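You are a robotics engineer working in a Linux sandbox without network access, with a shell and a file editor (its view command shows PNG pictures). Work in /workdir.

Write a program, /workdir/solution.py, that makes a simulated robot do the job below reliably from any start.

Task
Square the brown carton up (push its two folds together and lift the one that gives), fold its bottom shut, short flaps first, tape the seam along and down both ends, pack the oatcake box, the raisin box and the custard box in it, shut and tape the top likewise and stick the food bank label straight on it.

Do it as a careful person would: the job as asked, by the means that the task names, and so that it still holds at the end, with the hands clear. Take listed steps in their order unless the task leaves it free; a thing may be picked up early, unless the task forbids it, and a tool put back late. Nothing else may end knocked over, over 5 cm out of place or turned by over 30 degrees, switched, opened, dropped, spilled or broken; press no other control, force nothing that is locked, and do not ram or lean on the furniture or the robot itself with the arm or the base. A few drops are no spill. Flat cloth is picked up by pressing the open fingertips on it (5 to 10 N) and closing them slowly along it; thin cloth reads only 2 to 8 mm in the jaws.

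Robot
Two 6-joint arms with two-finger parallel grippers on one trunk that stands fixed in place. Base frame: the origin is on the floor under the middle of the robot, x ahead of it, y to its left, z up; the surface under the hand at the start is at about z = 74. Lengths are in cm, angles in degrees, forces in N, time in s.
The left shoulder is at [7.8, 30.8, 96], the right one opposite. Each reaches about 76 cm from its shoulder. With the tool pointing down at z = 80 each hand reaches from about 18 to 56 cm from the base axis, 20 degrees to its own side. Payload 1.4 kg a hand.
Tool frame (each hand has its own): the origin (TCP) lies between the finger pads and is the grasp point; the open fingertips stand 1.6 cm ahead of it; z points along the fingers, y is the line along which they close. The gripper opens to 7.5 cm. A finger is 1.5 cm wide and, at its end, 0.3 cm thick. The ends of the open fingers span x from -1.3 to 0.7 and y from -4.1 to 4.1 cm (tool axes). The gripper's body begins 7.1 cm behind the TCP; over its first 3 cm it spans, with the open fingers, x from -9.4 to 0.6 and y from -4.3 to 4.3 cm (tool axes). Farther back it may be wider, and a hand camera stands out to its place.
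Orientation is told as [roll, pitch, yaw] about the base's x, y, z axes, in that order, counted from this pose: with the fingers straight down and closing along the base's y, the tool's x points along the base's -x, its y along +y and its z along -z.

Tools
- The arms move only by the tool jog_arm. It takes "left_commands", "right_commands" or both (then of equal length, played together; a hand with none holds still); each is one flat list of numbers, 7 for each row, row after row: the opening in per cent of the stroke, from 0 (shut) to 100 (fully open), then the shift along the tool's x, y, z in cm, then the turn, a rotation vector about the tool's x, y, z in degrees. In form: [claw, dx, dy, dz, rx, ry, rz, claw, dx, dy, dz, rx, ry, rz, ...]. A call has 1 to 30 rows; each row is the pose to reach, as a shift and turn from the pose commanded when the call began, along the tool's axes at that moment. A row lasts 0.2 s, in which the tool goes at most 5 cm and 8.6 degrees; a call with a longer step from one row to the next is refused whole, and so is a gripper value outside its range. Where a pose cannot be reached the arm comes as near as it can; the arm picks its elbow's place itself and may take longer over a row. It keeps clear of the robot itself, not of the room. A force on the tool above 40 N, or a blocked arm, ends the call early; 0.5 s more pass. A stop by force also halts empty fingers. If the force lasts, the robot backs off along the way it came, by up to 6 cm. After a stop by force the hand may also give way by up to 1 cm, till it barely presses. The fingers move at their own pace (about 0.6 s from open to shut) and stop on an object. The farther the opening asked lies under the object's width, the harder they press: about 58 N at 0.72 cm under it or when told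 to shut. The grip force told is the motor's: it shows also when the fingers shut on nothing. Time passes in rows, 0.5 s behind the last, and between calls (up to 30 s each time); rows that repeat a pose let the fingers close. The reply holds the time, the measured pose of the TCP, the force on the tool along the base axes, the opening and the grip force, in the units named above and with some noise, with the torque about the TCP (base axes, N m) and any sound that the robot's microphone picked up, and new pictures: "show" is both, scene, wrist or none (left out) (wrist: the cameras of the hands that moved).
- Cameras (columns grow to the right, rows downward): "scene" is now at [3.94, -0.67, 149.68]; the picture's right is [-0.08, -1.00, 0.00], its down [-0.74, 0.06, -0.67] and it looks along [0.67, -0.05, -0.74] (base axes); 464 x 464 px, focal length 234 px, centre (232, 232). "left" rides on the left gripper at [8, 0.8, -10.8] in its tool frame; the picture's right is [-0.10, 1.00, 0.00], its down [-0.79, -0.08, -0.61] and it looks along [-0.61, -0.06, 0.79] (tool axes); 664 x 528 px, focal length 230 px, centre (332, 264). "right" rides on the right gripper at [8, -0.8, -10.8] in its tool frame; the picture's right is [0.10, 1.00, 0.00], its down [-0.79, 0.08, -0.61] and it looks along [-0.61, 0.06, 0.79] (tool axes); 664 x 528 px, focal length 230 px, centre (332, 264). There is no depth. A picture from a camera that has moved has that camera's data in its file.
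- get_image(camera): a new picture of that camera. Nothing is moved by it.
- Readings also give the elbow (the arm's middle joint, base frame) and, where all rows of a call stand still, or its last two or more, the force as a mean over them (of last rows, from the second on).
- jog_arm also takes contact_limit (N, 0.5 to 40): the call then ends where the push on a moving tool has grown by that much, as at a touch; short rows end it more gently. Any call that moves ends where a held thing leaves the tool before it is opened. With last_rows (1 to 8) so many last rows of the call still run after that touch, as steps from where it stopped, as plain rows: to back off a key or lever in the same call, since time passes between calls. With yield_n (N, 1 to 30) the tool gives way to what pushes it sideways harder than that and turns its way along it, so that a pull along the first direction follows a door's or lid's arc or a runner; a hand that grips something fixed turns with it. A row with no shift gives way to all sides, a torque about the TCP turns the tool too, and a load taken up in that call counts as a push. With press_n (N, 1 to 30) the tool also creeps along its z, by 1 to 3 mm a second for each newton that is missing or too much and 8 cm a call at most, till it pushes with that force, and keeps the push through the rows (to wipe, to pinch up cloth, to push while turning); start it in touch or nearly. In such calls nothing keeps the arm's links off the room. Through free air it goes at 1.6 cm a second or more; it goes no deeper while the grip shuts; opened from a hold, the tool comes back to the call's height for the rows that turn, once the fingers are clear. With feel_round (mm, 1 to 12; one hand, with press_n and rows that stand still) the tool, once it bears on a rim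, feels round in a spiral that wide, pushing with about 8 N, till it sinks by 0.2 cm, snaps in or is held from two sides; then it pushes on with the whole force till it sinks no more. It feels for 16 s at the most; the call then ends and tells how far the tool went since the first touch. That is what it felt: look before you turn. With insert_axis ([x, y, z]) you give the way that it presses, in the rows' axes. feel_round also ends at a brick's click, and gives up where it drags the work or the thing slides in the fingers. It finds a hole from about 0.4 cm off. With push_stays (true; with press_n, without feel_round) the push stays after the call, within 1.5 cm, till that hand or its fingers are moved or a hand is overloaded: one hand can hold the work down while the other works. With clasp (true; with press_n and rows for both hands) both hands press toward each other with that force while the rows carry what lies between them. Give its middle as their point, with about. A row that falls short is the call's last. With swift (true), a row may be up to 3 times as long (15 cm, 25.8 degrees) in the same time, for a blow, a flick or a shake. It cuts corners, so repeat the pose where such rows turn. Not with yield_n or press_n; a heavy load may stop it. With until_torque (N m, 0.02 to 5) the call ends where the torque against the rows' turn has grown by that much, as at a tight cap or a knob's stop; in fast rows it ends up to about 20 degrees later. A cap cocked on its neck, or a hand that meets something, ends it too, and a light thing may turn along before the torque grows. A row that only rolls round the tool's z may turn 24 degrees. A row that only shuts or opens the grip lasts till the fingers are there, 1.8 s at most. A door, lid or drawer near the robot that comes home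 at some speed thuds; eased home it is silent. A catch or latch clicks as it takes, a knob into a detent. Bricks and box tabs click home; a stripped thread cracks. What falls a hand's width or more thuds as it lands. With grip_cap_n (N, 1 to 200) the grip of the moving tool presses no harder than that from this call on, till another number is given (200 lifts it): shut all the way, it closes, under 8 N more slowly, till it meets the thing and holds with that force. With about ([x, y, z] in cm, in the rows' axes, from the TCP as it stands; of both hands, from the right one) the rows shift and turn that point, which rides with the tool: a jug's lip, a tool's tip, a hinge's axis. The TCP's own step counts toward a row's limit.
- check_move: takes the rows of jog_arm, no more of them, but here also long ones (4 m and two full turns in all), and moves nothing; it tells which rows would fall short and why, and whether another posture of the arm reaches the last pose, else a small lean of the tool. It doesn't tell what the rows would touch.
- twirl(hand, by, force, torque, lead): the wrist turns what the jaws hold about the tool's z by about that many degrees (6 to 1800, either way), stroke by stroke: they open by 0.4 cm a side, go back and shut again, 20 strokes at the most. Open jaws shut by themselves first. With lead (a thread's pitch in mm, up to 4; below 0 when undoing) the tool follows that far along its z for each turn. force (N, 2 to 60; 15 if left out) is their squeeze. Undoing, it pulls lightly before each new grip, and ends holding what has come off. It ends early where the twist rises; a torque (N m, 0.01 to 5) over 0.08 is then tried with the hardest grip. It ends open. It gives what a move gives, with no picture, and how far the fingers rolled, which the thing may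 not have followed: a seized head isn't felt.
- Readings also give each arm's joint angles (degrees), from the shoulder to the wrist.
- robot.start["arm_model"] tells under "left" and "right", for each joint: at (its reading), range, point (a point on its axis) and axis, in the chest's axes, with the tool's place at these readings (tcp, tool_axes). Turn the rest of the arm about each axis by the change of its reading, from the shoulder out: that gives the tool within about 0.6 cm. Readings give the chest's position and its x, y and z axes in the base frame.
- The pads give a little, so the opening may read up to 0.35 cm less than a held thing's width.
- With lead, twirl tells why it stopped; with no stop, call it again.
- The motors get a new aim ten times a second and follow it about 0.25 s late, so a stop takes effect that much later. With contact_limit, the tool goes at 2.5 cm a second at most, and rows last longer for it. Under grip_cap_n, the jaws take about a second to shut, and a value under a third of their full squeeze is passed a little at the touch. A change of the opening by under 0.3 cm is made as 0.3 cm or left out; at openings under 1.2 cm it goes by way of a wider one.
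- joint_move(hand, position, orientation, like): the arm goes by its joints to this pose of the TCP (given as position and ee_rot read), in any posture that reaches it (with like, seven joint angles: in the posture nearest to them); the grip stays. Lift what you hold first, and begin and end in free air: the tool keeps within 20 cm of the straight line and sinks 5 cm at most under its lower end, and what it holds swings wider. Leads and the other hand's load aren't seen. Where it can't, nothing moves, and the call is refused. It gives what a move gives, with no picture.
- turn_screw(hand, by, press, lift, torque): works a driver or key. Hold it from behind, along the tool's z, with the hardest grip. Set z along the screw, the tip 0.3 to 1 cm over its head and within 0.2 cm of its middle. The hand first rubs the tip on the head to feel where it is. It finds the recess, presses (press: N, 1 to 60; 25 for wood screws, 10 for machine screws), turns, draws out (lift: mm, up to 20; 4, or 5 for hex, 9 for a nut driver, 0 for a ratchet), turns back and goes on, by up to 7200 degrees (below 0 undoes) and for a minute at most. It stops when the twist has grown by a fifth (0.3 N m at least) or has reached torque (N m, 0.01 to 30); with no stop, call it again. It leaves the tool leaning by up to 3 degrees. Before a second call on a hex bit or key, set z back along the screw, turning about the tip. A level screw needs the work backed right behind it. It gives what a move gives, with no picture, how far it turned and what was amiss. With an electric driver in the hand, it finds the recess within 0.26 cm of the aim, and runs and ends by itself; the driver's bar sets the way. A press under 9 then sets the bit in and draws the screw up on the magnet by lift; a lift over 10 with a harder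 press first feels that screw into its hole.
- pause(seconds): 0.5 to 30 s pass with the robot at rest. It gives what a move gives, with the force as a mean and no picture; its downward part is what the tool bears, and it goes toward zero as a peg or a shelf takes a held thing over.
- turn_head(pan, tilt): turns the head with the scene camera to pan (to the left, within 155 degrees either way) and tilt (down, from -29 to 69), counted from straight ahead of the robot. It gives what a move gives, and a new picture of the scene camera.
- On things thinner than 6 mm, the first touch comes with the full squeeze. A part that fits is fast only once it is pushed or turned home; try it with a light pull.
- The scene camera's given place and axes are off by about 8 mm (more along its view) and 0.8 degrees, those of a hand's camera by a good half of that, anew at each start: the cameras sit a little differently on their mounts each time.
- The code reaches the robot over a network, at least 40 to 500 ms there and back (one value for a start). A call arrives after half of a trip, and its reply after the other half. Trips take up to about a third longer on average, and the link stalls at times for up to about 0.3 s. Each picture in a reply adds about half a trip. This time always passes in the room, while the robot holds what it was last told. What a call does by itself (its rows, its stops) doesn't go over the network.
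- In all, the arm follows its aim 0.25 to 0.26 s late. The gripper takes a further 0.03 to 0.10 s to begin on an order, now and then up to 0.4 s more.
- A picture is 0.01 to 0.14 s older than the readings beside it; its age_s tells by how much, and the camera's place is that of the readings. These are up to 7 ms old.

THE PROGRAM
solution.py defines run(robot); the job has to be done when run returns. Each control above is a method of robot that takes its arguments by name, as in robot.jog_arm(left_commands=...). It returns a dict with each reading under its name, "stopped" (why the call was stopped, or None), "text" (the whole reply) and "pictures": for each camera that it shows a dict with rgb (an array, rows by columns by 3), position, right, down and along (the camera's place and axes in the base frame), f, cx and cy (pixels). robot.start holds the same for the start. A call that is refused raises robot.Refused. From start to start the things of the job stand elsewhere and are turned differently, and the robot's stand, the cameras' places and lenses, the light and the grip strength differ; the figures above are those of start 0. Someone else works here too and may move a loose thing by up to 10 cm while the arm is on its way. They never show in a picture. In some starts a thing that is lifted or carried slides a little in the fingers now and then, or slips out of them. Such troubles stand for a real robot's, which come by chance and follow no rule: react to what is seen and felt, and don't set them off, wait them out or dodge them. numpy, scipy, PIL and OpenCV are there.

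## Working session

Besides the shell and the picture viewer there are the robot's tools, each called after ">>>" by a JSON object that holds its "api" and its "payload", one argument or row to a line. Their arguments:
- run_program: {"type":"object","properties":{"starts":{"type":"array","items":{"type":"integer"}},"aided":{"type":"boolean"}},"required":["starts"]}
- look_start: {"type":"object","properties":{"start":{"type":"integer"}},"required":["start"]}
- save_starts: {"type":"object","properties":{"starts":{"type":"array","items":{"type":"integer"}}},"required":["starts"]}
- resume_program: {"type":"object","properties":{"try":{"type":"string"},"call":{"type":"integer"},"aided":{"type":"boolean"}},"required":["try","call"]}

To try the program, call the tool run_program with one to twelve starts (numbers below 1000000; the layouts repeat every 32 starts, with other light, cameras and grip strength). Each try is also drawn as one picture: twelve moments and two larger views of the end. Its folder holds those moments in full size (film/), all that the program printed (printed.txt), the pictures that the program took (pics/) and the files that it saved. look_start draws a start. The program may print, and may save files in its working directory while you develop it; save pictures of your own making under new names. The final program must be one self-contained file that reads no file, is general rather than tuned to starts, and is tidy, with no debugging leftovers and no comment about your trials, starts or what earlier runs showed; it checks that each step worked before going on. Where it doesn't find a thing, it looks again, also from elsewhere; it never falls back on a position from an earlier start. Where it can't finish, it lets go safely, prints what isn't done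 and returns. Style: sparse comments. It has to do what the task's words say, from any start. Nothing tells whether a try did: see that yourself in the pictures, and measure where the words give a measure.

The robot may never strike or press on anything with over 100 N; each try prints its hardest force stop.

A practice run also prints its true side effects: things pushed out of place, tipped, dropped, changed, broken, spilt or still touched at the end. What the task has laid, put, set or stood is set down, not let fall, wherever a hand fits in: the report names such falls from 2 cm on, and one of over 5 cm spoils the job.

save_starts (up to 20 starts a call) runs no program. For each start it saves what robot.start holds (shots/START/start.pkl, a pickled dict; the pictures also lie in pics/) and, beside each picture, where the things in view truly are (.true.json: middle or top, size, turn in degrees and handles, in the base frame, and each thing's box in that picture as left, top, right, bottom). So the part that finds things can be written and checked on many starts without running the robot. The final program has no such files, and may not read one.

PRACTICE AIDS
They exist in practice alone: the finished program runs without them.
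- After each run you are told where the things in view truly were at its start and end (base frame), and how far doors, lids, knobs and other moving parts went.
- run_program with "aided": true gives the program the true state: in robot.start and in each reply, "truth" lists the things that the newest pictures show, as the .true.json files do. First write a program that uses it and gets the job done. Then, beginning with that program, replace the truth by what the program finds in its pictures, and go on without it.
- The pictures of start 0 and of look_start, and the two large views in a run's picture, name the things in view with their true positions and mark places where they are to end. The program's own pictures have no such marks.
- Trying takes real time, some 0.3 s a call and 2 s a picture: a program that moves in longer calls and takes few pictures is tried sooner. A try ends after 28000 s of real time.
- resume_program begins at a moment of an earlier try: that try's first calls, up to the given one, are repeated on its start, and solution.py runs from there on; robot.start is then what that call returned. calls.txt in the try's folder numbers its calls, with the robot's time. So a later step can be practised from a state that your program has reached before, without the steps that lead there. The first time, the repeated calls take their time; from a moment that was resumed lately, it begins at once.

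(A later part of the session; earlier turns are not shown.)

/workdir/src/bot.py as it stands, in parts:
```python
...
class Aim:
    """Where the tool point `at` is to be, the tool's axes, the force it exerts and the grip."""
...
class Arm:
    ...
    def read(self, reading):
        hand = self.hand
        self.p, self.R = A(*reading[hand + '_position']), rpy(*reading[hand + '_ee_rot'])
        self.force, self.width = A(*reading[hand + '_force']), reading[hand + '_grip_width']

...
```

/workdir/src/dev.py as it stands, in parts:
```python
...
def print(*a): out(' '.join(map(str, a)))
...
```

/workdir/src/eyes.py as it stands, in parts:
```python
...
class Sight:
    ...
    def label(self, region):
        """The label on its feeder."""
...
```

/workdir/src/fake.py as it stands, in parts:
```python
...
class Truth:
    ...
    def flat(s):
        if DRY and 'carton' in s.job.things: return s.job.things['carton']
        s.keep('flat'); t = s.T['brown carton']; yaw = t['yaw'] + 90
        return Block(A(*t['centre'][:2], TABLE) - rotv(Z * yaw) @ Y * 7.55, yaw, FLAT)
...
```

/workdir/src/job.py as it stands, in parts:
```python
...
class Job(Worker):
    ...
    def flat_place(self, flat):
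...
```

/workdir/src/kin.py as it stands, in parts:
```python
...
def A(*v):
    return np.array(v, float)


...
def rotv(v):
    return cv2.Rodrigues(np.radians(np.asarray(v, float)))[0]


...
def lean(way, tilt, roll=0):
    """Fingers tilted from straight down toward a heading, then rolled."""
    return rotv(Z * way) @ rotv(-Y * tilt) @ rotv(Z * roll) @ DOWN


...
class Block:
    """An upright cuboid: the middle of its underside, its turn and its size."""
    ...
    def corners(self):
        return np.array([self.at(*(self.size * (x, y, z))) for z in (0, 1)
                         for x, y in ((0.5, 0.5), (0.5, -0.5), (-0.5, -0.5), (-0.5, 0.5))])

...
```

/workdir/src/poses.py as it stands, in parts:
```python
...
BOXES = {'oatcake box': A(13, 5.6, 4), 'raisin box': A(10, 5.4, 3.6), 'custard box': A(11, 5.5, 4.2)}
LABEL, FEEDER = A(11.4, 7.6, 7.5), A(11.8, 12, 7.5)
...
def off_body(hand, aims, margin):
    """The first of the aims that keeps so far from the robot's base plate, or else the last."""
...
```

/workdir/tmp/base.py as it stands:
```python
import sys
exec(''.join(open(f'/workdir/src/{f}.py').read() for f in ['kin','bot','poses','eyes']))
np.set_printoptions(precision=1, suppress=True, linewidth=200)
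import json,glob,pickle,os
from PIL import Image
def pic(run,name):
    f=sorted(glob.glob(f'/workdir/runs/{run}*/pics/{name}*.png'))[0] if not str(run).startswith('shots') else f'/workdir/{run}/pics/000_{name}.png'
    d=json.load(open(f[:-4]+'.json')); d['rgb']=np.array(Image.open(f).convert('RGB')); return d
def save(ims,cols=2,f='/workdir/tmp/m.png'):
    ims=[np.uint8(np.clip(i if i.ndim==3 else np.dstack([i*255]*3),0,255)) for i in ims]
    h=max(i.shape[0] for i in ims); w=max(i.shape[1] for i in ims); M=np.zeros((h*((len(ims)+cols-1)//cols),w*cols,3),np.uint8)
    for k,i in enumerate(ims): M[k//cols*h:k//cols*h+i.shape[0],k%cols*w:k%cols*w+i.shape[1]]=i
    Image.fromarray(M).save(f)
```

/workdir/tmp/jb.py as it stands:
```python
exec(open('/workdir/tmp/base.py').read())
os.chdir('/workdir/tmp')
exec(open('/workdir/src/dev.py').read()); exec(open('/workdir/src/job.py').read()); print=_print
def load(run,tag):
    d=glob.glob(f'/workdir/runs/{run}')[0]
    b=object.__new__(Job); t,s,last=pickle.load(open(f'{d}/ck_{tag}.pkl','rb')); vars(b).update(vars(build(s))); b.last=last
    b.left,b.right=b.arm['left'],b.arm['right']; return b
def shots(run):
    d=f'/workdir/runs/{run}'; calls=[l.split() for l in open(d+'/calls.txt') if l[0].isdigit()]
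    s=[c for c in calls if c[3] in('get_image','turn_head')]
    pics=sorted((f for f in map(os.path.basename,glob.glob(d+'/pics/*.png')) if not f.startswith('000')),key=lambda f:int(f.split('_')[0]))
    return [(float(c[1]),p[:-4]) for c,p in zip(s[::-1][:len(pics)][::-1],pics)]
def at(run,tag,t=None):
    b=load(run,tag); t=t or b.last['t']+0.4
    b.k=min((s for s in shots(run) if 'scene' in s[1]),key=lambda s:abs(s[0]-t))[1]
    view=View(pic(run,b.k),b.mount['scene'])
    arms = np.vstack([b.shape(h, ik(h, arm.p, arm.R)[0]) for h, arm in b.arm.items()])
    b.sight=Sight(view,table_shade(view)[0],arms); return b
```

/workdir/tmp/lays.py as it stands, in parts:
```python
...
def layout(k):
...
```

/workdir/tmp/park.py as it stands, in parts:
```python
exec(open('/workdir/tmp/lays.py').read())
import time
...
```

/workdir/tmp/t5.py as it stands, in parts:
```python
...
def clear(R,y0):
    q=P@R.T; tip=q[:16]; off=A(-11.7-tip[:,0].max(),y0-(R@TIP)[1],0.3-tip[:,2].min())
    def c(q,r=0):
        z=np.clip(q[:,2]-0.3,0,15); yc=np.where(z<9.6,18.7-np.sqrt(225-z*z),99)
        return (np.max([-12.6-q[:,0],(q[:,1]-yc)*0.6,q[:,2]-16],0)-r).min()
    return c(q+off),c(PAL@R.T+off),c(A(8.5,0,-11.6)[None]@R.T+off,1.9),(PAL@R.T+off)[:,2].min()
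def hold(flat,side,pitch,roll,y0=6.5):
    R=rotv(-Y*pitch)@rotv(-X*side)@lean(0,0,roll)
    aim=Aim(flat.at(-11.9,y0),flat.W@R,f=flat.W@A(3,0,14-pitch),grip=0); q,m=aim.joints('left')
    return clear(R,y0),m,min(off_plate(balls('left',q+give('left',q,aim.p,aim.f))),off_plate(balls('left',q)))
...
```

```bash
cd /workdir && cat > tmp/t6.py <<'EOF'
exec(open('/workdir/tmp/lays.py').read())
src=open('/workdir/tmp/t5.py').read(); exec(src[src.index('S=np'):src.index('def hold')])
from multiprocessing import Pool
def pushed(k):
    b=layout(k); l=b.label; by=np.clip(56-b.things['feeder'].corners()[:,0].min(),0,3.8)
    b.label=Block(l.at(by),l.yaw,LABEL); b.things['feeder']=Block(b.label.at(1.4), b.label.yaw, (14.2, 12, 7.6))
    for i,n in enumerate(BOXES): b.things[n]=Block((max(b.edge+8,31)+(i==2)*14,b.side-5-8*(i==1),74),0,BOXES[n])
    return b
def make(SIDE_,ROLL,pitches):
    def pin_aims(flat):
        def aim(x,pitch,f): return Aim(flat.at(x-12.6,6.3),flat.W@rotv(-Y*pitch)@rotv(-X*SIDE_)@lean(0,0,ROLL),f=flat.W@A(*f),grip=0)
        return off_body('left',[aim(-1.6,p,(0,0,-11)) for p in range(26,8,-2)],0.9), off_body('left',[aim(1,p,(3,0,-19)) for p in pitches],0.8)
    return pin_aims
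def one(k):
    global pin_aims
    b=pushed(k); o=f"{k:2d} e{b.edge:.0f} f{b.things['feeder'].corners()[:,0].min():.0f}"
    for v in (None,(22,-105,(32,30,28)),(28,-100,(31,29,27))):
        pin_aims=make(*v) if v else OLD
        s,p=b.flat_place(b.things['carton']); o+=f" | {s:5.2f} {p.foot[0]:.0f},{p.foot[1]:.0f},{p.yaw}"
    return o
OLD=pin_aims
for s,r,p in ((22,-105,32),(22,-105,28),(28,-100,31),(28,-100,27),(18,-108,32)): print(s,r,p,A(*clear(rotv(-Y*p)@rotv(-X*s)@lean(0,0,r),6.3)))
print('\n'.join(Pool(8).map(one,range(32))))
EOF
nproc; time python3 tmp/t6.py
```

```text
2
22 -105 32 [0.9 1.2 5.3 4.8]
22 -105 28 [ 0.7 -0.3  5.3  5.3]
28 -100 31 [0.8 1.2 6.6 4.6]
28 -100 27 [0.7 0.4 6.5 5.1]
18 -108 32 [0.8 0.5 0.8 5. ]
 0 e32 f68 |  1.21 48,-26,0 |  1.21 48,-26,0 |  1.21 48,-26,0
 1 e33 f68 |  1.40 51,-26,0 |  1.35 51,-26,0 |  1.35 51,-26,0
 2 e20 f56 |  1.26 41,-14,0 |  0.91 43,-14,5 |  1.15 42,-14,0
 3 e28 f63 |  1.65 47,-14,0 |  1.35 47,-14,0 |  1.35 47,-14,0
 4 e28 f62 |  1.36 45,-20,0 |  1.35 45,-20,0 |  1.35 45,-20,0
 5 e28 f55 |  1.35 45,-14,10 |  1.31 46,-14,15 |  1.22 45,-16,10
 6 e28 f63 |  1.65 46,-10,0 |  1.35 46,-10,0 |  1.35 46,-10,0
 7 e33 f66 |  1.40 48,-14,0 |  1.35 48,-14,0 |  1.35 48,-14,0
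 8 e23 f56 |  1.34 42,-12,0 |  1.25 44,-10,5 |  1.29 44,-12,15
 9 e23 f59 |  1.65 50,-22,10 |  1.35 50,-22,10 |  1.35 50,-22,10
10 e23 f58 |  1.26 41,-14,0 |  1.29 44,-14,0 |  1.25 44,-14,5
11 e28 f63 |  1.65 47,-22,0 |  1.35 47,-22,0 |  1.35 47,-22,0
12 e23 f58 |  1.39 44,-18,0 |  1.34 44,-18,0 |  1.25 45,-18,5
13 e23 f58 |  1.39 44,-18,0 |  1.34 44,-18,0 |  1.25 45,-18,5
14 e23 f58 |  1.39 44,-18,0 |  1.34 44,-18,0 |  1.25 45,-18,5
15 e33 f69 |  1.40 48,-14,0 |  1.35 48,-14,0 |  1.35 48,-14,0
16 e33 f64 |  1.40 48,-22,0 |  1.35 48,-22,0 |  1.35 48,-22,0
17 e20 f52 |  0.45 39,-14,0 | -1.59 40,-16,5 | -1.24 40,-16,5
18 e20 f55 |  1.23 43,-16,5 |  1.23 46,-16,15 |  1.22 45,-16,10
19 e23 f60 |  1.26 41,-14,0 |  1.29 44,-14,0 |  1.25 44,-14,5
20 e23 f56 |  1.54 46,-10,15 |  1.25 46,-10,15 |  1.35 46,-10,20
21 e33 f63 |  1.40 48,-14,0 |  1.35 48,-14,0 |  1.35 48,-14,0
22 e23 f56 |  1.40 48,-22,15 |  1.35 48,-22,15 |  1.35 48,-22,15
23 e23 f61 |  1.47 43,-20,-5 |  1.35 45,-22,-5 |  1.35 43,-22,-10
24 e23 f58 |  1.25 45,-18,5 |  1.35 46,-18,5 |  1.25 45,-18,5
25 e20 f55 |  1.26 41,-14,0 |  0.68 43,-14,10 |  0.84 43,-14,10
26 e33 f65 |  1.40 51,-26,0 |  1.35 51,-26,0 |  1.35 51,-26,0
27 e28 f63 |  1.65 45,-12,0 |  1.27 44,-12,0 |  1.35 45,-12,0
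28 e23 f60 |  1.26 41,-14,0 |  1.34 44,-18,0 |  1.35 44,-16,5
29 e23 f59 |  1.23 43,-10,0 |  1.24 44,-10,0 |  1.33 45,-10,0
30 e33 f68 |  1.43 50,-20,0 |  1.35 50,-20,0 |  1.35 50,-20,0
31 e33 f64 |  1.49 50,-26,0 |  1.35 50,-26,0 |  1.35 50,-26,0
real	0m37.326s
user	1m12.619s
sys	0m0.449s
```

```bash
cd /workdir && wc src/*.py && cat src/poses.py
```

```text
   240   1413  11097 src/bot.py
    54    497   3701 src/dev.py
   382   2676  19541 src/eyes.py
    67    627   4527 src/fake.py
   900   5371  47503 src/job.py
   173    957   6016 src/kin.py
    12     80    667 src/main.py
   191   1503   9116 src/poses.py
    20    141   1156 src/x1.py
     1      5     18 src/x2.py
  2040  13270 103342 total


# ---------------------------------------------------------------- the things, and the hands' poses on them

TABLE = 74.0
LONG, WIDE, WALL, FLAP = 11.2, 7.7, 10.1, 7.5
FLAT, TUBE, LYING = A(25.2, 37.4, 1.3), A(25.2, 22.8, 15.8), A(17.9, 22.8, 15.8)
UPTURNED, UPRIGHT = 17.7, 10.6
LONG_STEPS = 12, 18, 24, 30, 36, 43, 50, 58, 66, 74, 82, 90
BOXES = {'oatcake box': A(13, 5.6, 4), 'raisin box': A(10, 5.4, 3.6), 'custard box': A(11, 5.5, 4.2)}
LABEL, FEEDER = A(11.4, 7.6, 7.5), A(11.8, 12, 7.5)
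HOLDS = {'oatcake box': (-1, -10), 'raisin box': (0, -10), 'custard box': (-2.2, 0)}
GUN_GRIP = frame(A(cos(60), 0, -sin(60)), A(1, 0, 1))
HEAD = {'pan': 0, 'tilt': 69}
LOOKOUT = {hand: Aim((30, 36 * s, 108), lean(-35 * s, 12), TCP, grip=100) for hand, s in SIDE.items()}
HANDLE, HUB, ROLLER = A(2.3, 0, -0.8), A(12.8, 2.7, 0), A(23.4, -3.4, 0)
GUN_BALLS = np.array([[-4, 0, 0, 2.2], [0, 0, 0, 2.2], [4, 0, 0, 2.2], [*HUB, 5.6], [18, -1, 0, 3.5], [*ROLLER, 2]])


class Gun(Block):
    """The tape gun lying on its side, told by the middle of its handle."""

    def __init__(self, foot, yaw, size=(0, 0, 0)):
        super().__init__(foot, yaw, size)

    def rim(self):
        return np.array([[*self.at(x, y, 2.9), r] for x, y, _, r in GUN_BALLS])

    def gap(self, s):
        return apart(self.rim(), s)


def eased(hand, aim):
    """The aim with the tool leant outward just as far as the arm needs."""
    axis = unit(np.cross(aim.p - A(6, 30 * SIDE[hand], 0), Z))
    leant = (aim.but(R=rotv(axis * tilt) @ aim.R) for tilt in range(0, 46, 3))
    return next((a for a in leant if a.joints(hand)[1] > 3), aim)


def box_aim(box, grasp, up=0, grip=None):
    """grasp: how far the jaws sit from the middle, and their pitch, side lean and turn on the box."""
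    shift, pitch, side, turn = grasp
    W = box.W @ rotv(Z * turn)
    R = W @ rpy(side, pitch, 0)
    tcp = W @ A(shift, 0, box.size[2] - 0.4 - abs(side) / 40)
    return Aim(box.at(z=up), R, -R.T @ tcp, grip=grip)


def pack_grasps(name):
    return [(*HOLDS[name], 0, turn) for turn in (0, 180)]


def pack_way(carton, size, count):
    """The jaws' way down between the standing flaps, for the first, second or third box."""
    z = size[2] + 0.3
    if count == 2:
        return [eased('left', Aim(carton.at(-3.2, -2, z + up), carton.W @ DOWN, TCP)) for up in (20, 15, 11, 6.5, 3.7)]
    x, tilt = ((-3, 8), (3.6, -13))[count]
    way = [(0, 1.5, 25, 0), (0, 1.5, 15, 0), (0, 1.5, 9.2, 0), (0.8, -1.1, 9.2, 0), (0.9, -1.2, 7.2, 2), (1, -2.2, z + 1.8, 10), (1, -2.3, z + 0.4, 10)]
    return [eased('left', Aim(carton.at(x * k, y, h), carton.W @ rotv(Y * tilt * k) @ lean(-90, pitch), TCP)) for k, y, h, pitch in way]


def off_body(hand, aims, margin):
    """The first of the aims that keeps so far from the robot's base plate, or else the last."""
    def gap(aim):
        q = aim.joints(hand)[0]
        return off_plate(balls(hand, q + give(hand, q, aim.p, aim.f), (aim.grip or 0) * 0.075))

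    return next((aim for aim in aims if gap(aim) > margin), aims[-1])


def drag_aim(flat, hand, z, f=(0, 0, 0)):
    R = lean(-40, 25) if hand == 'left' else lean(15, 15)
    aim = eased(hand, Aim(flat.at(-2, 14 * SIDE[hand], z), R, f=(0, 0, -6), grip=0))
    return off_body(hand, [aim.but(R=rotv(Y * tilt) @ aim.R) for tilt in range(0, 21, 2)], 2.5).but(f=f)


def pin_aims(flat):
    """The left fingertip on the lower layer's near edge: as it feels its way, and as it holds, leant clear of the rising walls."""
    def aim(x, side, pitch, f):
        return Aim(flat.at(x - 12.6, 6.8 - side * 0.03), flat.W @ rotv(-Y * pitch) @ rotv(-X * side) @ lean(0, 0, -90), f=flat.W @ A(*f), grip=0)

    y = flat.at(-12.6, 6)[1]
    sides = [np.interp(y, [-24, -14, -6], [28, 10, 4]), -8, -20][:3 if y > -10 else 1]
    options = [(side, pitch, (3, 0, 14 - pitch)) for pitch in (34, 32, 30) for side in sides]
    holds = [aim(1, *option) for option in options]
    hold = off_body('left', holds, 0.8)
    side = options[holds.index(hold)][0]
    return off_body('left', [aim(-1.6, side, pitch, (0, 0, -11)) for pitch in range(30, 8, -2)], 0.9), hold


def raise_aim(flat, floor, angle, out=0, f=0):
    """The right hand's lower finger under the fold that gives, with its wall raised to an angle."""
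    up, r = np.interp(angle, [0, 20, 60, 90], [0, 0.8, 1.6, 0]), np.interp(angle, [60, 90], [15, 13.4])
    inward = A(0, sin(angle), cos(angle))
    p = A(np.interp(angle, [45, 100], [-9, 1.5]), -3.75 - r * cos(angle), floor + r * sin(angle))
    p -= inward * (0.35 + out) if angle > 60 else Y * out
    forward = np.interp(flat.at(-10, -18.7)[0], [28, 38], [-8, 22])
    R = rotv(X * np.interp(angle, [0, 30, 80, 140], [48, 45, 25, 20])) @ lean(0, np.interp(angle, [30, 100], [forward, 2]))
    return Aim(flat.at(*p), flat.W @ R, TIP - A(0, 3.8, up), flat.W @ (Y if angle < 90 else inward) * f, 100)


def upend_aim(lying, angle, pitch=None, depth=2.5, up=0.5, grip=0):
    """The right jaws round the upper near flap, with the carton tipped over its far edge by an angle."""
    length = lying.size[0]
    R = rotv(Y * (pitch or np.clip(angle, 27, 84))) @ frame(A(cos(30), sin(30), 0), A(sin(30), -cos(30), 0))
    return Aim(lying.at(length / 2, 0, up) + lying.W @ rotv(Y * angle) @ A(depth - length, -1.5, 15.4), lying.W @ R, TCP, grip=grip)


def flap_axes(carton, hand, long, angle):
    """A folding flap's outward normal, and the way from its crease to its edge."""
    out = carton.W @ (-X if long else Y) * SIDE[hand]
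    return np.array([out * cos(angle) + Z * sin(angle), Z * cos(angle) - out * sin(angle)])


def flap_aim(carton, hinge, hand, long, angle, out=0, push=0, down=0):
    s, axes = SIDE[hand], flap_axes(carton, hand, long, angle)
    if long:
        way = np.interp(carton.foot[0] + carton.yaw * 0.3 + hinge * 0.4, [47, 53], [91, 73])
        out += (s < 0) * 2.3 * cos(way) * max(1 - angle / 45, 0)
        p = carton.at(-s * WIDE, 2 * s - 1 - (hinge == UPRIGHT), hinge) + A(0.5 + out, np.interp(angle, [30, 90], [6, 5.5])) @ axes
        tilt = np.interp(carton.foot[0], [36, 39], [54, 60]) if hinge == UPTURNED else np.interp(angle, [30, 58, 90], [54, 50, 34])
        R, at = lean(0, tilt) if s > 0 else lean(way, 57), TIP
    else:
        p = carton.at(0, s * LONG, hinge - 0.4) + A(0.3 + out, 5.9) @ axes
        R, at = lean(-s * 90, np.interp(angle, [0, 45, 90, 135, 152], [18, 22, 30, 28, 18])), TIP - X * np.interp(angle, [20, 60], [0.7, 0])
    return Aim(p, carton.W @ R, at, -push * axes[0] - Z * down, 100 * (s > 0 or not long))


def hold_aim(carton, hinge, z, f=0, brace=0):
    return Aim(carton.at(0, 8.3, hinge + z), carton.W @ lean(-90, 34), f=carton.W @ A(0, -brace, -f), grip=100)


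def swivel_aim(gun, turn, up=0, grip=None):
    return eased('right', Aim(gun.at(2, 0, 2.9 + up), gun.W @ lean(turn, 0), TCP, grip=grip))


def gun_aim(gun, up=0, grip=100):
    return Aim(gun.at(*HANDLE) + Z * (2.9 + up), gun.W @ GUN_GRIP, TCP, grip=grip)


def roller_aim(carton, hinge, roller, x, y, z, fy=0, fz=0):
    R = np.column_stack([-Z, -Y, -X]) @ GUN_GRIP
    return Aim(carton.at(x, y, hinge + z), carton.W @ R, roller, carton.W @ A(0, fy, fz), 0)


def inspect_aim(carton, hinge):
    return eased('right', Aim(carton.at(0, -LONG - 11, hinge + 3), carton.W @ lean(90, 55), TCP, grip=100))


def clasp_aim(centre, way, reach, hand, tilt, out=0, f=0, lead=0):
    """A shut fingertip on the wall whose normal heads `way` (the left hand's), or on the one opposite."""
    outward = SIDE[hand] * A(cos(way), sin(way), 0)
    p = centre + outward * (reach + 0.4 + out) + np.cross(Z, outward) * lead
    return eased(hand, Aim(p, lean(-SIDE[hand] * 74, tilt), f=-outward * f, grip=0))


def shove_aim(carton, hand, way, out=0):
    """A shut fingertip by the end of the near wall (way 1) or the far one (way -1)."""
    s = SIDE[hand]
    return eased(hand, Aim(carton.at(-way * (WIDE + 0.5 + out), s * 8.3, 7.5), carton.W @ lean(-s * (90 - 6 * way), 52), grip=0))


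def topple_aim(carton, edge, hand, angle, out=0, f=0):
    """A shut fingertip as a pivot on an end wall, with the carton tipped over its far edge by an angle."""
    s, k = SIDE[hand], np.interp(angle, [0, 40], [0, 1])
    W = rotv(Z * carton.yaw * (1 - k))
    p = carton.at(WIDE) * (1 - k) + edge * k + W @ rotv(Y * angle) @ A(-12.3, s * (LONG + 0.4 + out), 12)
    return Aim(p, W @ rotv(-Y * 12) @ rotv(-X * 42 * s) @ DOWN, f=-W @ Y * s * f, grip=0)


def label_aim(label, hand, depth, up=0, grip=40, tilt=68):
    return Aim(label.at(depth - 5.7, 0, 7.5 + up), label.W @ lean(0, tilt, 90 * SIDE[hand]), grip=grip)


def stick_aim(place, hand, tilt, back, up, grip=0):
    s = SIDE[hand]
    return Aim(place.at(0, s * (3.8 + back), up), place.W @ lean(-90 * s, tilt, 90 * s), grip=grip)


def rub_aim(place, hand, x, y, up, f=0):
    s = SIDE[hand]
    return Aim(place.at(x, s * y, up), place.W @ lean(-90 * s, 40), f=-Z * f, grip=0)


def spacing(a, b):
    return min(a.gap(b.rim()), b.gap(a.rim()))


def blend(a, b, t, period=180):
    return type(a)(a.foot + (b.foot - a.foot) * t, a.yaw + wrap(b.yaw - a.yaw, period) * t, a.size)
```

```bash
cd /workdir && sed -n 1,430p src/job.py
```

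```text
# ---------------------------------------------------------------- looking and recovering

class Worker(Body):
    def __init__(self, robot):
        super().__init__(robot)
        self.table = Block((65, -10, TABLE - 10), 0, (90, 150, 10))
        self.things, self.packed, self.put_down = {}, [], None
        self.form, self.hinge, self.limp, self.ride = FLAT_FORM, UPTURNED, True, 1.1
        self.label = self.gun_home = self.feeder_home = self.holder = None
        pictures = robot.start['pictures']
        self.white = {hand: table_shade(View(pictures[hand]))[1] for hand in HANDS}
        self.mount = {hand: find_hand_mount(pictures[hand], self.white[hand], self.arm[hand]) for hand in HANDS}

    def blocks(self, *without):
        return [self.table] + [b for name, b in self.things.items() if name not in without]

    def slack(self, hand, aims, *without):
        """The least room, in cm, that these aims leave to the joints' limits and to things not meant to be touched."""
        least = np.inf
        for aim in aims:
            q, margin = aim.joints(hand)
            if margin < 0:
                return margin - 10
            s = balls(hand, q, (aim.grip or 0) * 0.075)
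            asked = balls(hand, q + give(hand, q, aim.p, aim.f)) if aim.f.any() else s
            least = min(least, margin / 3, off_plate(s), off_plate(asked), *(b.gap(s) for b in self.blocks(*without)[1:]))
        return least

    def go(self, left=None, right=None, **options):
        if not self.move(left, right, **options):
            raise Trouble('an arm was stopped')

    def one(self, hand, aims, **options):
        self.go(**{hand: aims}, **options)

    def both(self, aims, **options):
        self.go(*map(aims, HANDS), **options)

    def leave(self, hand):
        way, self.arm[hand].way_out = self.arm[hand].way_out, []
        self.one(hand, way, step=1.5)

    def wait(self, seconds):
        self.take(self.robot.pause(seconds=seconds))

    def look(self):
        view = View(self.robot.get_image(camera='scene')['pictures']['scene'], self.mount['scene'])
        arms = np.vstack([self.shape(h, ik(h, arm.p, arm.R)[0]) for h, arm in self.arm.items()])
        self.sight = Sight(view, table_shade(view)[0], arms)
        return self.sight

    def peer(self, hand):
        """A look through a hand's camera, with the dark fingers left out."""
        sight = Sight(View(self.robot.get_image(camera=hand)['pictures'][hand], self.mount[hand]), self.white[hand])
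        arm = self.arm[hand]
        wedge = sight.area([arm.point(A(0.7, s * (arm.width / 2 + y), z)) for s in (1, -1) for y, z in ((1, 2.4), (6, -6), (6, -13))])
        sight.seen = 1 - cv2.dilate(cv2.medianBlur(fingers(sight.shade), 15), KERNEL) * wedge
        return sight

    def seek(self, name, finder):
        """Finds a thing in the newest picture, or else from other places."""
        found = finder(self.sight)
        for pan, tilt in ((25, 62), (-25, 62)):
            if found is None:
                self.take(self.robot.turn_head(pan=pan, tilt=tilt))
                found = finder(self.look())
                self.take(self.robot.turn_head(**HEAD))
        for hand in HANDS:
            if found is None:
                self.travel(**{hand: LOOKOUT[hand]})
                found = finder(self.peer(hand))
                self.rest()
        if found is None:
            raise Trouble(f'the {name} is not to be seen as it should be')
        return found

    def survey(self):
        self.rest()
        self.look()
        for name in BOXES:
            if name not in self.packed:
                self.things[name] = self.seek(name, lambda sight: sight.box(name, self.top))
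        self.things['gun'] = self.seek('tape gun', lambda sight: sight.gun(self.top))
        self.find_label(self.label is None)
        note(self, 'survey')

    def find_label(self, needed):
        def finder(sight):
            return sight.label(Block((self.edge + 36, self.side - 50, TABLE), 0, (36, 100, 5)))

        self.label = self.seek('label', finder) if needed else finder(self.sight) or self.label
        self.things['feeder'] = Block(self.label.at(1.4), self.label.yaw, (14.2, 12, 7.6))

    def likeliest(self, sight, forms, guesses=()):
        fits = [(sight.card(self.top, self.things.get('gun'), form, guess), form) for form, guess in zip_longest(forms, guesses)]
        return max((f for f in fits if f[0] and f[0].fit > 0.88), key=lambda f: f[0].fit, default=None)

    def find_carton(self, *forms):
        """Surveys the table and finds the carton in the form it last had, or in the likeliest of those given."""
        self.survey()
        self.things['carton'], self.form = self.seek('carton', lambda sight: self.likeliest(sight, forms or [self.form]))
        note(self, 'carton')
        return self.things['carton']

    def expect(self, place, form=None):
        self.form = form or self.form
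        self.things['carton'] = Block(place.foot, place.yaw, self.form.size)

    def unmoved(self, name, old, new, within):
        note(self, 'unmoved', name, new and (new.foot - old.foot)[:2], new and round(wrap(new.yaw - old.yaw, 180), 1), getattr(new, 'fit', ''))
        if new is None or norm(new.foot - old.foot) > within or abs(wrap(new.yaw - old.yaw, 180)) > 5 * within:
            raise Trouble(f'the {name} has moved')
        return new

    def confirm_carton(self):
        carton = self.things['carton']
        self.unmoved('carton', carton, self.look().card(self.top, self.things.get('gun'), self.form, carton), 1.6)

    def back_off(self):
        """Sets down what a hand still holds and takes both hands clear."""
        for hand, arm in self.arm.items():
            if arm.width < 1 and arm.load:
                arm.held = arm.load = self.put_down = None
            way, arm.way_out, arm.loose = arm.way_out, [], arm.loose and self.holder is not None
            if not way and norm(arm.p - REST[hand].p) > 4:
                grip = arm.grip if arm.held is not None or arm.grip < 5 and arm.width < 0.15 else min(100, arm.width / 0.075 + 30)
                here = Aim(arm.p, arm.R, TCP, grip=grip)
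                backward = -arm.R[:, 2] * (arm.held is None)
                options = [here.but(by) for by in (backward * 5 + Z * 3, backward * 2 + Z * 5, Z * 5, Z * 2)]
                way = [here, next((aim for aim in options if self.slack(hand, [aim], *self.things) > 0), here)]
            if way:
                self.move(**{hand: way}, step=1.2)
        for _ in range(3):
            try:
                return self.put_down and self.put_down()
            except Trouble as trouble:
                print(f'setting down: {trouble}')

    def attempt(self, step, *args, tries=6):
        for left in reversed(range(tries)):
            try:
                return step(*args)
            except Trouble as trouble:
                print(f'{step.__name__}: {trouble}')
                self.back_off()
                if not left:
                    raise


# ---------------------------------------------------------------- the job

class Job(Worker):
    def begin(self):
        self.rest()
        self.mount['scene'] = find_mount(self.take(self.robot.turn_head(**HEAD))['pictures']['scene'])
        self.edge, self.side = self.look().table()
        self.top = Block((self.edge + 26, self.side - 63, TABLE), 0, (52, 126, 5))
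        self.find_carton()

    def make_room(self):
        """Eases the label feeder back a little where it leaves the carton too little room."""
        for _ in range(3):
            self.find_carton()
            label, self.feeder_home = self.label, self.feeder_home or self.label
            by = min(56 - self.things['feeder'].corners()[:, 0].min(), 4 - norm(label.foot - self.feeder_home.foot))
            if by < 0.7:
                return
            way = (-3, 4), (-2.5, -4.5), (1, -4.5), (3.2, -4.5)
            ways = [(hand, [label_aim(label, hand, *at, 0, tilt) for at in way]) for hand in HANDS for tilt in (60, 54)]
            hand, way = max(ways, key=lambda way: min(self.slack(*way, 'feeder'), 2))
            arm, along = self.arm[hand], label.W @ X
            self.travel(**{hand: way[0]})
            self.one(hand, way[1:3], step=2)
            self.steady(hand)
            arm.way_out = way[2::-1]
            self.one(hand, way[3], step=0.6)
            start, push = arm.point(), 4
            while push < 26 and (moved := (arm.point() - start) @ along) < by - 0.4:
                push += 2 * (moved < 0.6) + 0.8
                self.one(hand, way[3].but(along * moved, p=start, f=along * push), step=0.5)
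                note(self, 'feeder', 'food bank label', moved, push)
            self.leave(hand)

    @property
    def spot(self):
        """Where the carton is worked on."""
        limit = self.things['feeder'].corners()[:, 0].min() - 15
        return Block((max(min(39, limit), self.edge + 9), -1, TABLE), 0, self.form.size)

    # ------------------------------------------------------------ boxes

    @property
    def verge(self):
        """How far to the left the boxes have to lie to be out of the way."""
        return min(25.5, self.side - 21)

    def grasps(self, name, options):
        box, rated = self.things[name], []
        for grasp in options:
            aims = [box_aim(box, grasp, up, 100) for up in (0, 5)]
            if min(aim.joints('left')[1] for aim in aims) > 3:
                room = min(self.slack('left', aims[:1], name), 0.5)
                rated.append((abs(grasp[0]) * 3 + abs(grasp[1]) / 2 + abs(grasp[2]) * 2 - room * 25, room, grasp))
        return [grasp for _, room, grasp in sorted(rated) if room > -0.8]

    def lift_box(self, name, grasp):
        box = self.things[name]
        self.travel(box_aim(box, grasp, 5, 100))
        self.go(box_aim(box, grasp, 3.2))
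        box = blend(box, self.unmoved(name, box, self.peer('left').box(name, Block(box.foot, 0, (24, 24, 4))), 2.4), 0.9)
        self.go(box_aim(box, grasp, 2.8))
        self.steady('left')
        self.go(box_aim(box, grasp), step=1)
        if self.left.p[2] > self.left.aim.point(TCP)[2] + 1:
            raise Trouble(f'a finger came down on the {name}')
        self.go(box_aim(box, grasp, grip=0), hold=5, grip_cap_n=12)
        note(self, 'box', name, self.left.width)
        if abs(self.left.width - box.size[1]) > 0.7:
            raise Trouble(f'missed the {name}')
        del self.things[name]
        aim = self.left.aim
        along = aim.R.T @ box.W
        self.left.held = np.array([[*(aim.at + along @ A(x, 0, 2)), 3] for x in np.linspace(-1, 1, 3) * (box.size[0] / 2 - 2)])
        self.left.load, self.put_down = (1.2, aim.at), lambda: self.set_box(name, box, grasp)
        self.go(box_aim(box, grasp, 5.5), step=2)

    def release(self, by):
        self.left.held = self.left.load = self.put_down = None
        self.go(self.left.aim.but(grip=min(100, (self.left.width + by) / 0.075)), hold=3)

    def set_box(self, name, place, grasp):
        self.travel(box_aim(place, grasp, 5.5))
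        self.go([box_aim(place, grasp, 1.5), box_aim(place, grasp, -0.2)], step=1.2)
        self.release(1.7)
        self.things[name] = place
        self.go(box_aim(place, grasp, 5))

    def parking(self, name, grasp, handy):
        """A free place at the left for a box held so; if handy, one where an upright hand can take it again."""
        box, level = self.things[name], (grasp[0], grasp[1], 0, grasp[3])
        others = self.blocks(name)[1:] + [Block((50, self.verge - 42, TABLE), 0, (70, 80, 5))]
        places = [Block((x, y, TABLE), yaw, box.size) for x in np.arange(max(self.edge + 4.5, 27), 64, 1.5)
                  for y in np.arange(self.side - 4.5, self.verge + 2.5, -1) for yaw in (0, 90, 180, -90)]
        for place in sorted(places, key=lambda b: b.foot[0] - b.foot[1] + abs(wrap(b.yaw - box.yaw)) / 40):
            rim = place.rim()
            if rim[:, 0].min() < self.edge + 1.5 or rim[:, 1].max() > self.side - 1.5 or min(b.gap(rim) for b in others) < 2.7:
                continue
            slack = [self.slack('left', [box_aim(place, g, up, 97) for up in (0, 5.5)], name)
                     for g in (level, *pack_grasps(name))]
            if slack[0] > 0.5 and (not handy or max(slack[1:]) > 1):
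                return place, level
        return None

    def park(self, name):
        options = [(shift, pitch, side, turn) for turn in (0, 180) for shift in (0, 2, -2)
                   for pitch in range(-50, 51, 10) for side in (0, 8, -8, 16, -16, 24, -24)]
        for handy, grasp in product((True, False), self.grasps(name, options)[:6]):
            found = self.parking(name, grasp, handy)
            if found:
                self.lift_box(name, grasp)
                self.set_box(name, *found)
                return True
        return False

    def clear_table(self):
        zone = Block((38, self.verge - 40, TABLE), 0, (46, 80, 5))
        for _ in range(6):
            self.find_carton()
            names = [name for name in BOXES if name in self.things and zone.gap(self.things[name].rim()) < 0]
            if not names:
                return
            if not any(self.park(name) for name in sorted(names, key=lambda name: -self.things[name].foot[1])):
                break
        raise Trouble('no way to move the boxes aside')

    # ------------------------------------------------------------ squaring up

    def opening_slack(self, flat):
        swept = Block(flat.at(0, 6), flat.yaw, (25.2, 49.4, 15))
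        room = min(spacing(b, swept) for name, b in self.things.items() if name != 'carton')
        room = min(room, flat.at(-14, 6)[0] - self.edge, flat.corners()[:, 0].min() - self.edge + 2)
        if room < 0:
            return room - 3
        tube = Block(flat.at(0, 7.6), flat.yaw, TUBE)
        feel, hold = pin_aims(flat)
        right = [raise_aim(flat, 0.2, a, out) for a, out in ((0, 2.5), (45, 0), (90, 0), (140, 0))]
        right += [upend_aim(tube, 0, *more, grip=100) for more in ((45, -2.5), (27, 2.5, 0))]
        room = min(room, self.slack('right', right, 'carton'), (-hold.f[2] - 14.5) * 0.3)
        return min(room, self.slack('left', [feel.but(Z * 5, f=Z * 0), feel, hold], 'carton'))

    def flat_place(self, flat):
        places = [Block((x, y, TABLE), yaw, FLAT) for x in np.arange(35, 54, 1.0) for y in range(-26, -3, 2) for yaw in range(-20, 21, 5)]
        places.sort(key=lambda b: norm(b.foot - flat.foot) + abs(b.yaw - flat.yaw) / 6 + abs(b.yaw) / 4 + abs(b.foot[1] + 13) / 3)
        best = -np.inf, None
        for place in places:
            best = max(best, (self.opening_slack(place), place), key=lambda b: b[0])
            if best[0] > 1.2:
                break
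        return best

    def drag(self, flat, place):
        self.travel(*(drag_aim(flat, h, 6) for h in HANDS))
        self.confirm_carton()
        self.both(lambda h: drag_aim(flat, h, 0.2), step=1.5)
        z = {h: self.arm[h].point()[2] - TABLE for h in HANDS}
        way = [blend(flat, place, t) for t in np.linspace(0, 1, 5)]
        pull = {h: unit(drag_aim(place, h, 0).p - drag_aim(flat, h, 0).p + 1e-3) * 3 - Z * 6 for h in HANDS}
        self.both(lambda h: [drag_aim(flat, h, z[h], -Z * 6)] + [drag_aim(b, h, z[h], pull[h]) for b in way], step=1.2)
        self.both(lambda h: [drag_aim(place, h, z[h], -Z * 3), drag_aim(place, h, z[h]), drag_aim(place, h, 6)])
        self.expect(place)

    def lay_out(self):
        """Slides the flat carton to where both hands can open it."""
        for _ in range(3):
            flat = self.things['carton']
            slack, place = self.flat_place(flat)
            note(self, 'lay', place.foot, place.yaw, slack, self.opening_slack(flat))
            if self.opening_slack(flat) > min(slack - 0.5, 0.7) and abs(flat.yaw) < 22:
                return
            self.drag(flat, place)
            self.find_carton()

    def pin(self, flat):
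        """Gets the left fingertip onto the lower layer; returns the table's height as the right one reads it."""
        def aim(x, z, press=0):
            return feel.but(flat.W @ A(x + 1.6, 0, z), f=-Z * press)

        (feel, hold), over = pin_aims(flat), raise_aim(flat, 0, 0, 2.5)
        self.travel(aim(-1.6, 5), over.but(Z * 8))
        self.confirm_carton()
        self.go(aim(-1.6, -0.8), over.but(-Z * 0.6), step=1.2)
        z, floor = (self.arm[h].point()[2] - TABLE for h in HANDS)
        self.go(aim(-1.6, z, 11))
        bare, x, up = self.left.point()[2], 1.0, np.interp(flat.foot[1], [-24, -16], [0.3, 0.45])
        for _ in range(5):
            self.left.way_out = [aim(x, z + 0.7), aim(x - 2.5, z + 2), aim(x - 2.5, 7)]
            self.go([aim(x - 2.6, z + up + 0.4), aim(x - 1.8, z + up), aim(x, z + up)], step=0.5)
            height = self.left.point()[2] - TABLE - z
            self.go(aim(x, z + 0.35, 11))
            thickness = self.left.point()[2] - bare
            note(self, 'pin', height, thickness)
            if 0.12 < thickness < 0.55:
                hold = hold.but(p=self.left.aim.p)
                self.go(hold, turn=3)
                self.left.way_out = [hold.but(flat.W @ A(*by), f=Z * 0) for by in ((0, 0, 0.4), (-2, 0, 1.7), (-3, 0, 7))]
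                note(self, 'pinned', hold.f)
                return floor
            self.go([aim(x, z + 2), aim(x - 2.6, z + 2)], step=1)
            x, up = x + 0.8 * (thickness < 0.55), up - height + (0.7 if thickness < 0.55 else 0.85)
        raise Trouble('found no hold on the lower layer')

    def see_fold(self, flat):
        """The carton's outline when flat, and how far its wall stands up, with the hands on it."""
        guesses = flat, Block(flat.at(0, 7.6), flat.yaw, TUBE)
        carton, self.form = self.likeliest(self.look(), (FLAT_FORM, TUBE_FORM), guesses) or (None, self.form)
        if carton is None:
            raise Trouble('lost sight of the carton')
        self.things['carton'] = carton
        note(self, 'carton')
        return unfolded(carton, self.form)

    def square_up(self):
        flat, angle = unfolded(self.find_carton(FLAT_FORM, TUBE_FORM), self.form)
        if angle > 85:
            return
        if self.form is FLAT_FORM:
            self.lay_out()
            flat = self.things['carton']
        floor = self.pin(flat)
        flat, angle = self.see_fold(flat)
        self.go(right=[raise_aim(flat, floor + 0.25, max(angle - 20, 0), out) for out in (2, -2.4)], step=0.6)
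        touch = (self.right.aim.p - self.right.point()) @ flat.W @ Y - 2 if angle < 5 else 0
        note(self, 'under', touch)
        self.go(right=[raise_aim(flat, floor, max(a, angle - 20), touch * (1 - a / 90), 6 if a < 5 else 4.5)
                       for a in (0, 3, 10, 20, 30, 45, 60)], step=1.2)
        note(self, 'raised')
        if self.see_fold(flat)[1] < 40:
            raise Trouble('the fold did not come up')
        bend = 139
        for _ in range(3):
            self.go(right=[raise_aim(flat, floor, a, 0, 4) for a in np.linspace(75, bend, 6)], step=1.2)
            note(self, 'bent', bend)
            self.wait(8)
            self.go(right=[raise_aim(flat, floor, a, 1) for a in (bend - 10, 112, 100)] + [raise_aim(flat, floor, 88, 5)], step=1.5)
            angle = self.see_fold(flat)[1]
            if not 55 < angle < 88:
                break
            bend = min(bend + (91 - angle) * 1.5, 152)
        self.go(right=self.right.aim.but((0, -3, 3)))
        self.leave('left')
        if unfolded(self.find_carton(FLAT_FORM, TUBE_FORM), self.form)[1] < 84:
            raise Trouble('the carton is not square')

    def tip_up(self, lying, spot):
        """Takes the lying carton by its upper near flap, draws it upright and carries it to the spot."""
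        near = Block(lying.at(spot.foot[0] - lying.at(lying.size[0] / 2 + WIDE)[0]), lying.yaw, lying.size)
        goal = Block(spot.at(-lying.size[0] / 2 - WIDE - 1), spot.yaw, lying.size)
        way = [upend_aim(lying, 0, 50, -3, grip=100).but((0, -3, 2)), upend_aim(lying, 0, 45, -2.5, 0, 100), upend_aim(lying, 0, up=0, grip=100)]
        self.travel(right=way[0])
        self.confirm_carton()
        self.right.way_out, self.right.loose = way[::-1], True
        self.go(right=way[1:], step=2)
        self.go(right=[upend_aim(lying, 0, up=0, grip=45), upend_aim(lying, 10, grip=32), upend_aim(lying, 20, grip=20)], step=1.5)
        self.go(right=upend_aim(lying, 20), hold=4, grip_cap_n=20)
        note(self, 'pinched', self.right.width)
        if not 0.1 < self.right.width < 1:
            raise Trouble('missed the flap')
        self.right.way_out, self.right.loose = [upend_aim(near, 70, 55, -4, grip=100)], False
        self.go(right=[upend_aim(blend(lying, near, min((a - 20) / 40, 1)), a, up=a / 55) for a in range(27, 91, 9)], step=2, turn=3)
        note(self, 'stood')
        self.right.way_out = []
        self.go(right=[upend_aim(near, 90, up=2.6), upend_aim(goal, 90, up=2.6)], step=1.2, turn=3)
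        note(self, 'carried')
        self.go(right=[upend_aim(goal, 90, up=0.3), upend_aim(goal, 90, up=0.3, grip=50)], step=1, hold=2)
        self.go(right=[upend_aim(goal, 90, 60, -5, grip=70), upend_aim(goal, 90, 50, -6, grip=70).but((-2, -3, 0))], step=1.5)

    def stand_up(self, hinge, form):
        def lying():
            right = upright if self.sight.open_above(self.find_carton(form, upright)) else form
            if self.form is not right:
                self.find_carton(right)
            return self.things['carton'] if right is form else None

        upright = standing(hinge, 0, 0, 0)
        for _ in range(4):
            carton = lying()
            if carton is None:
                self.hinge = hinge
```

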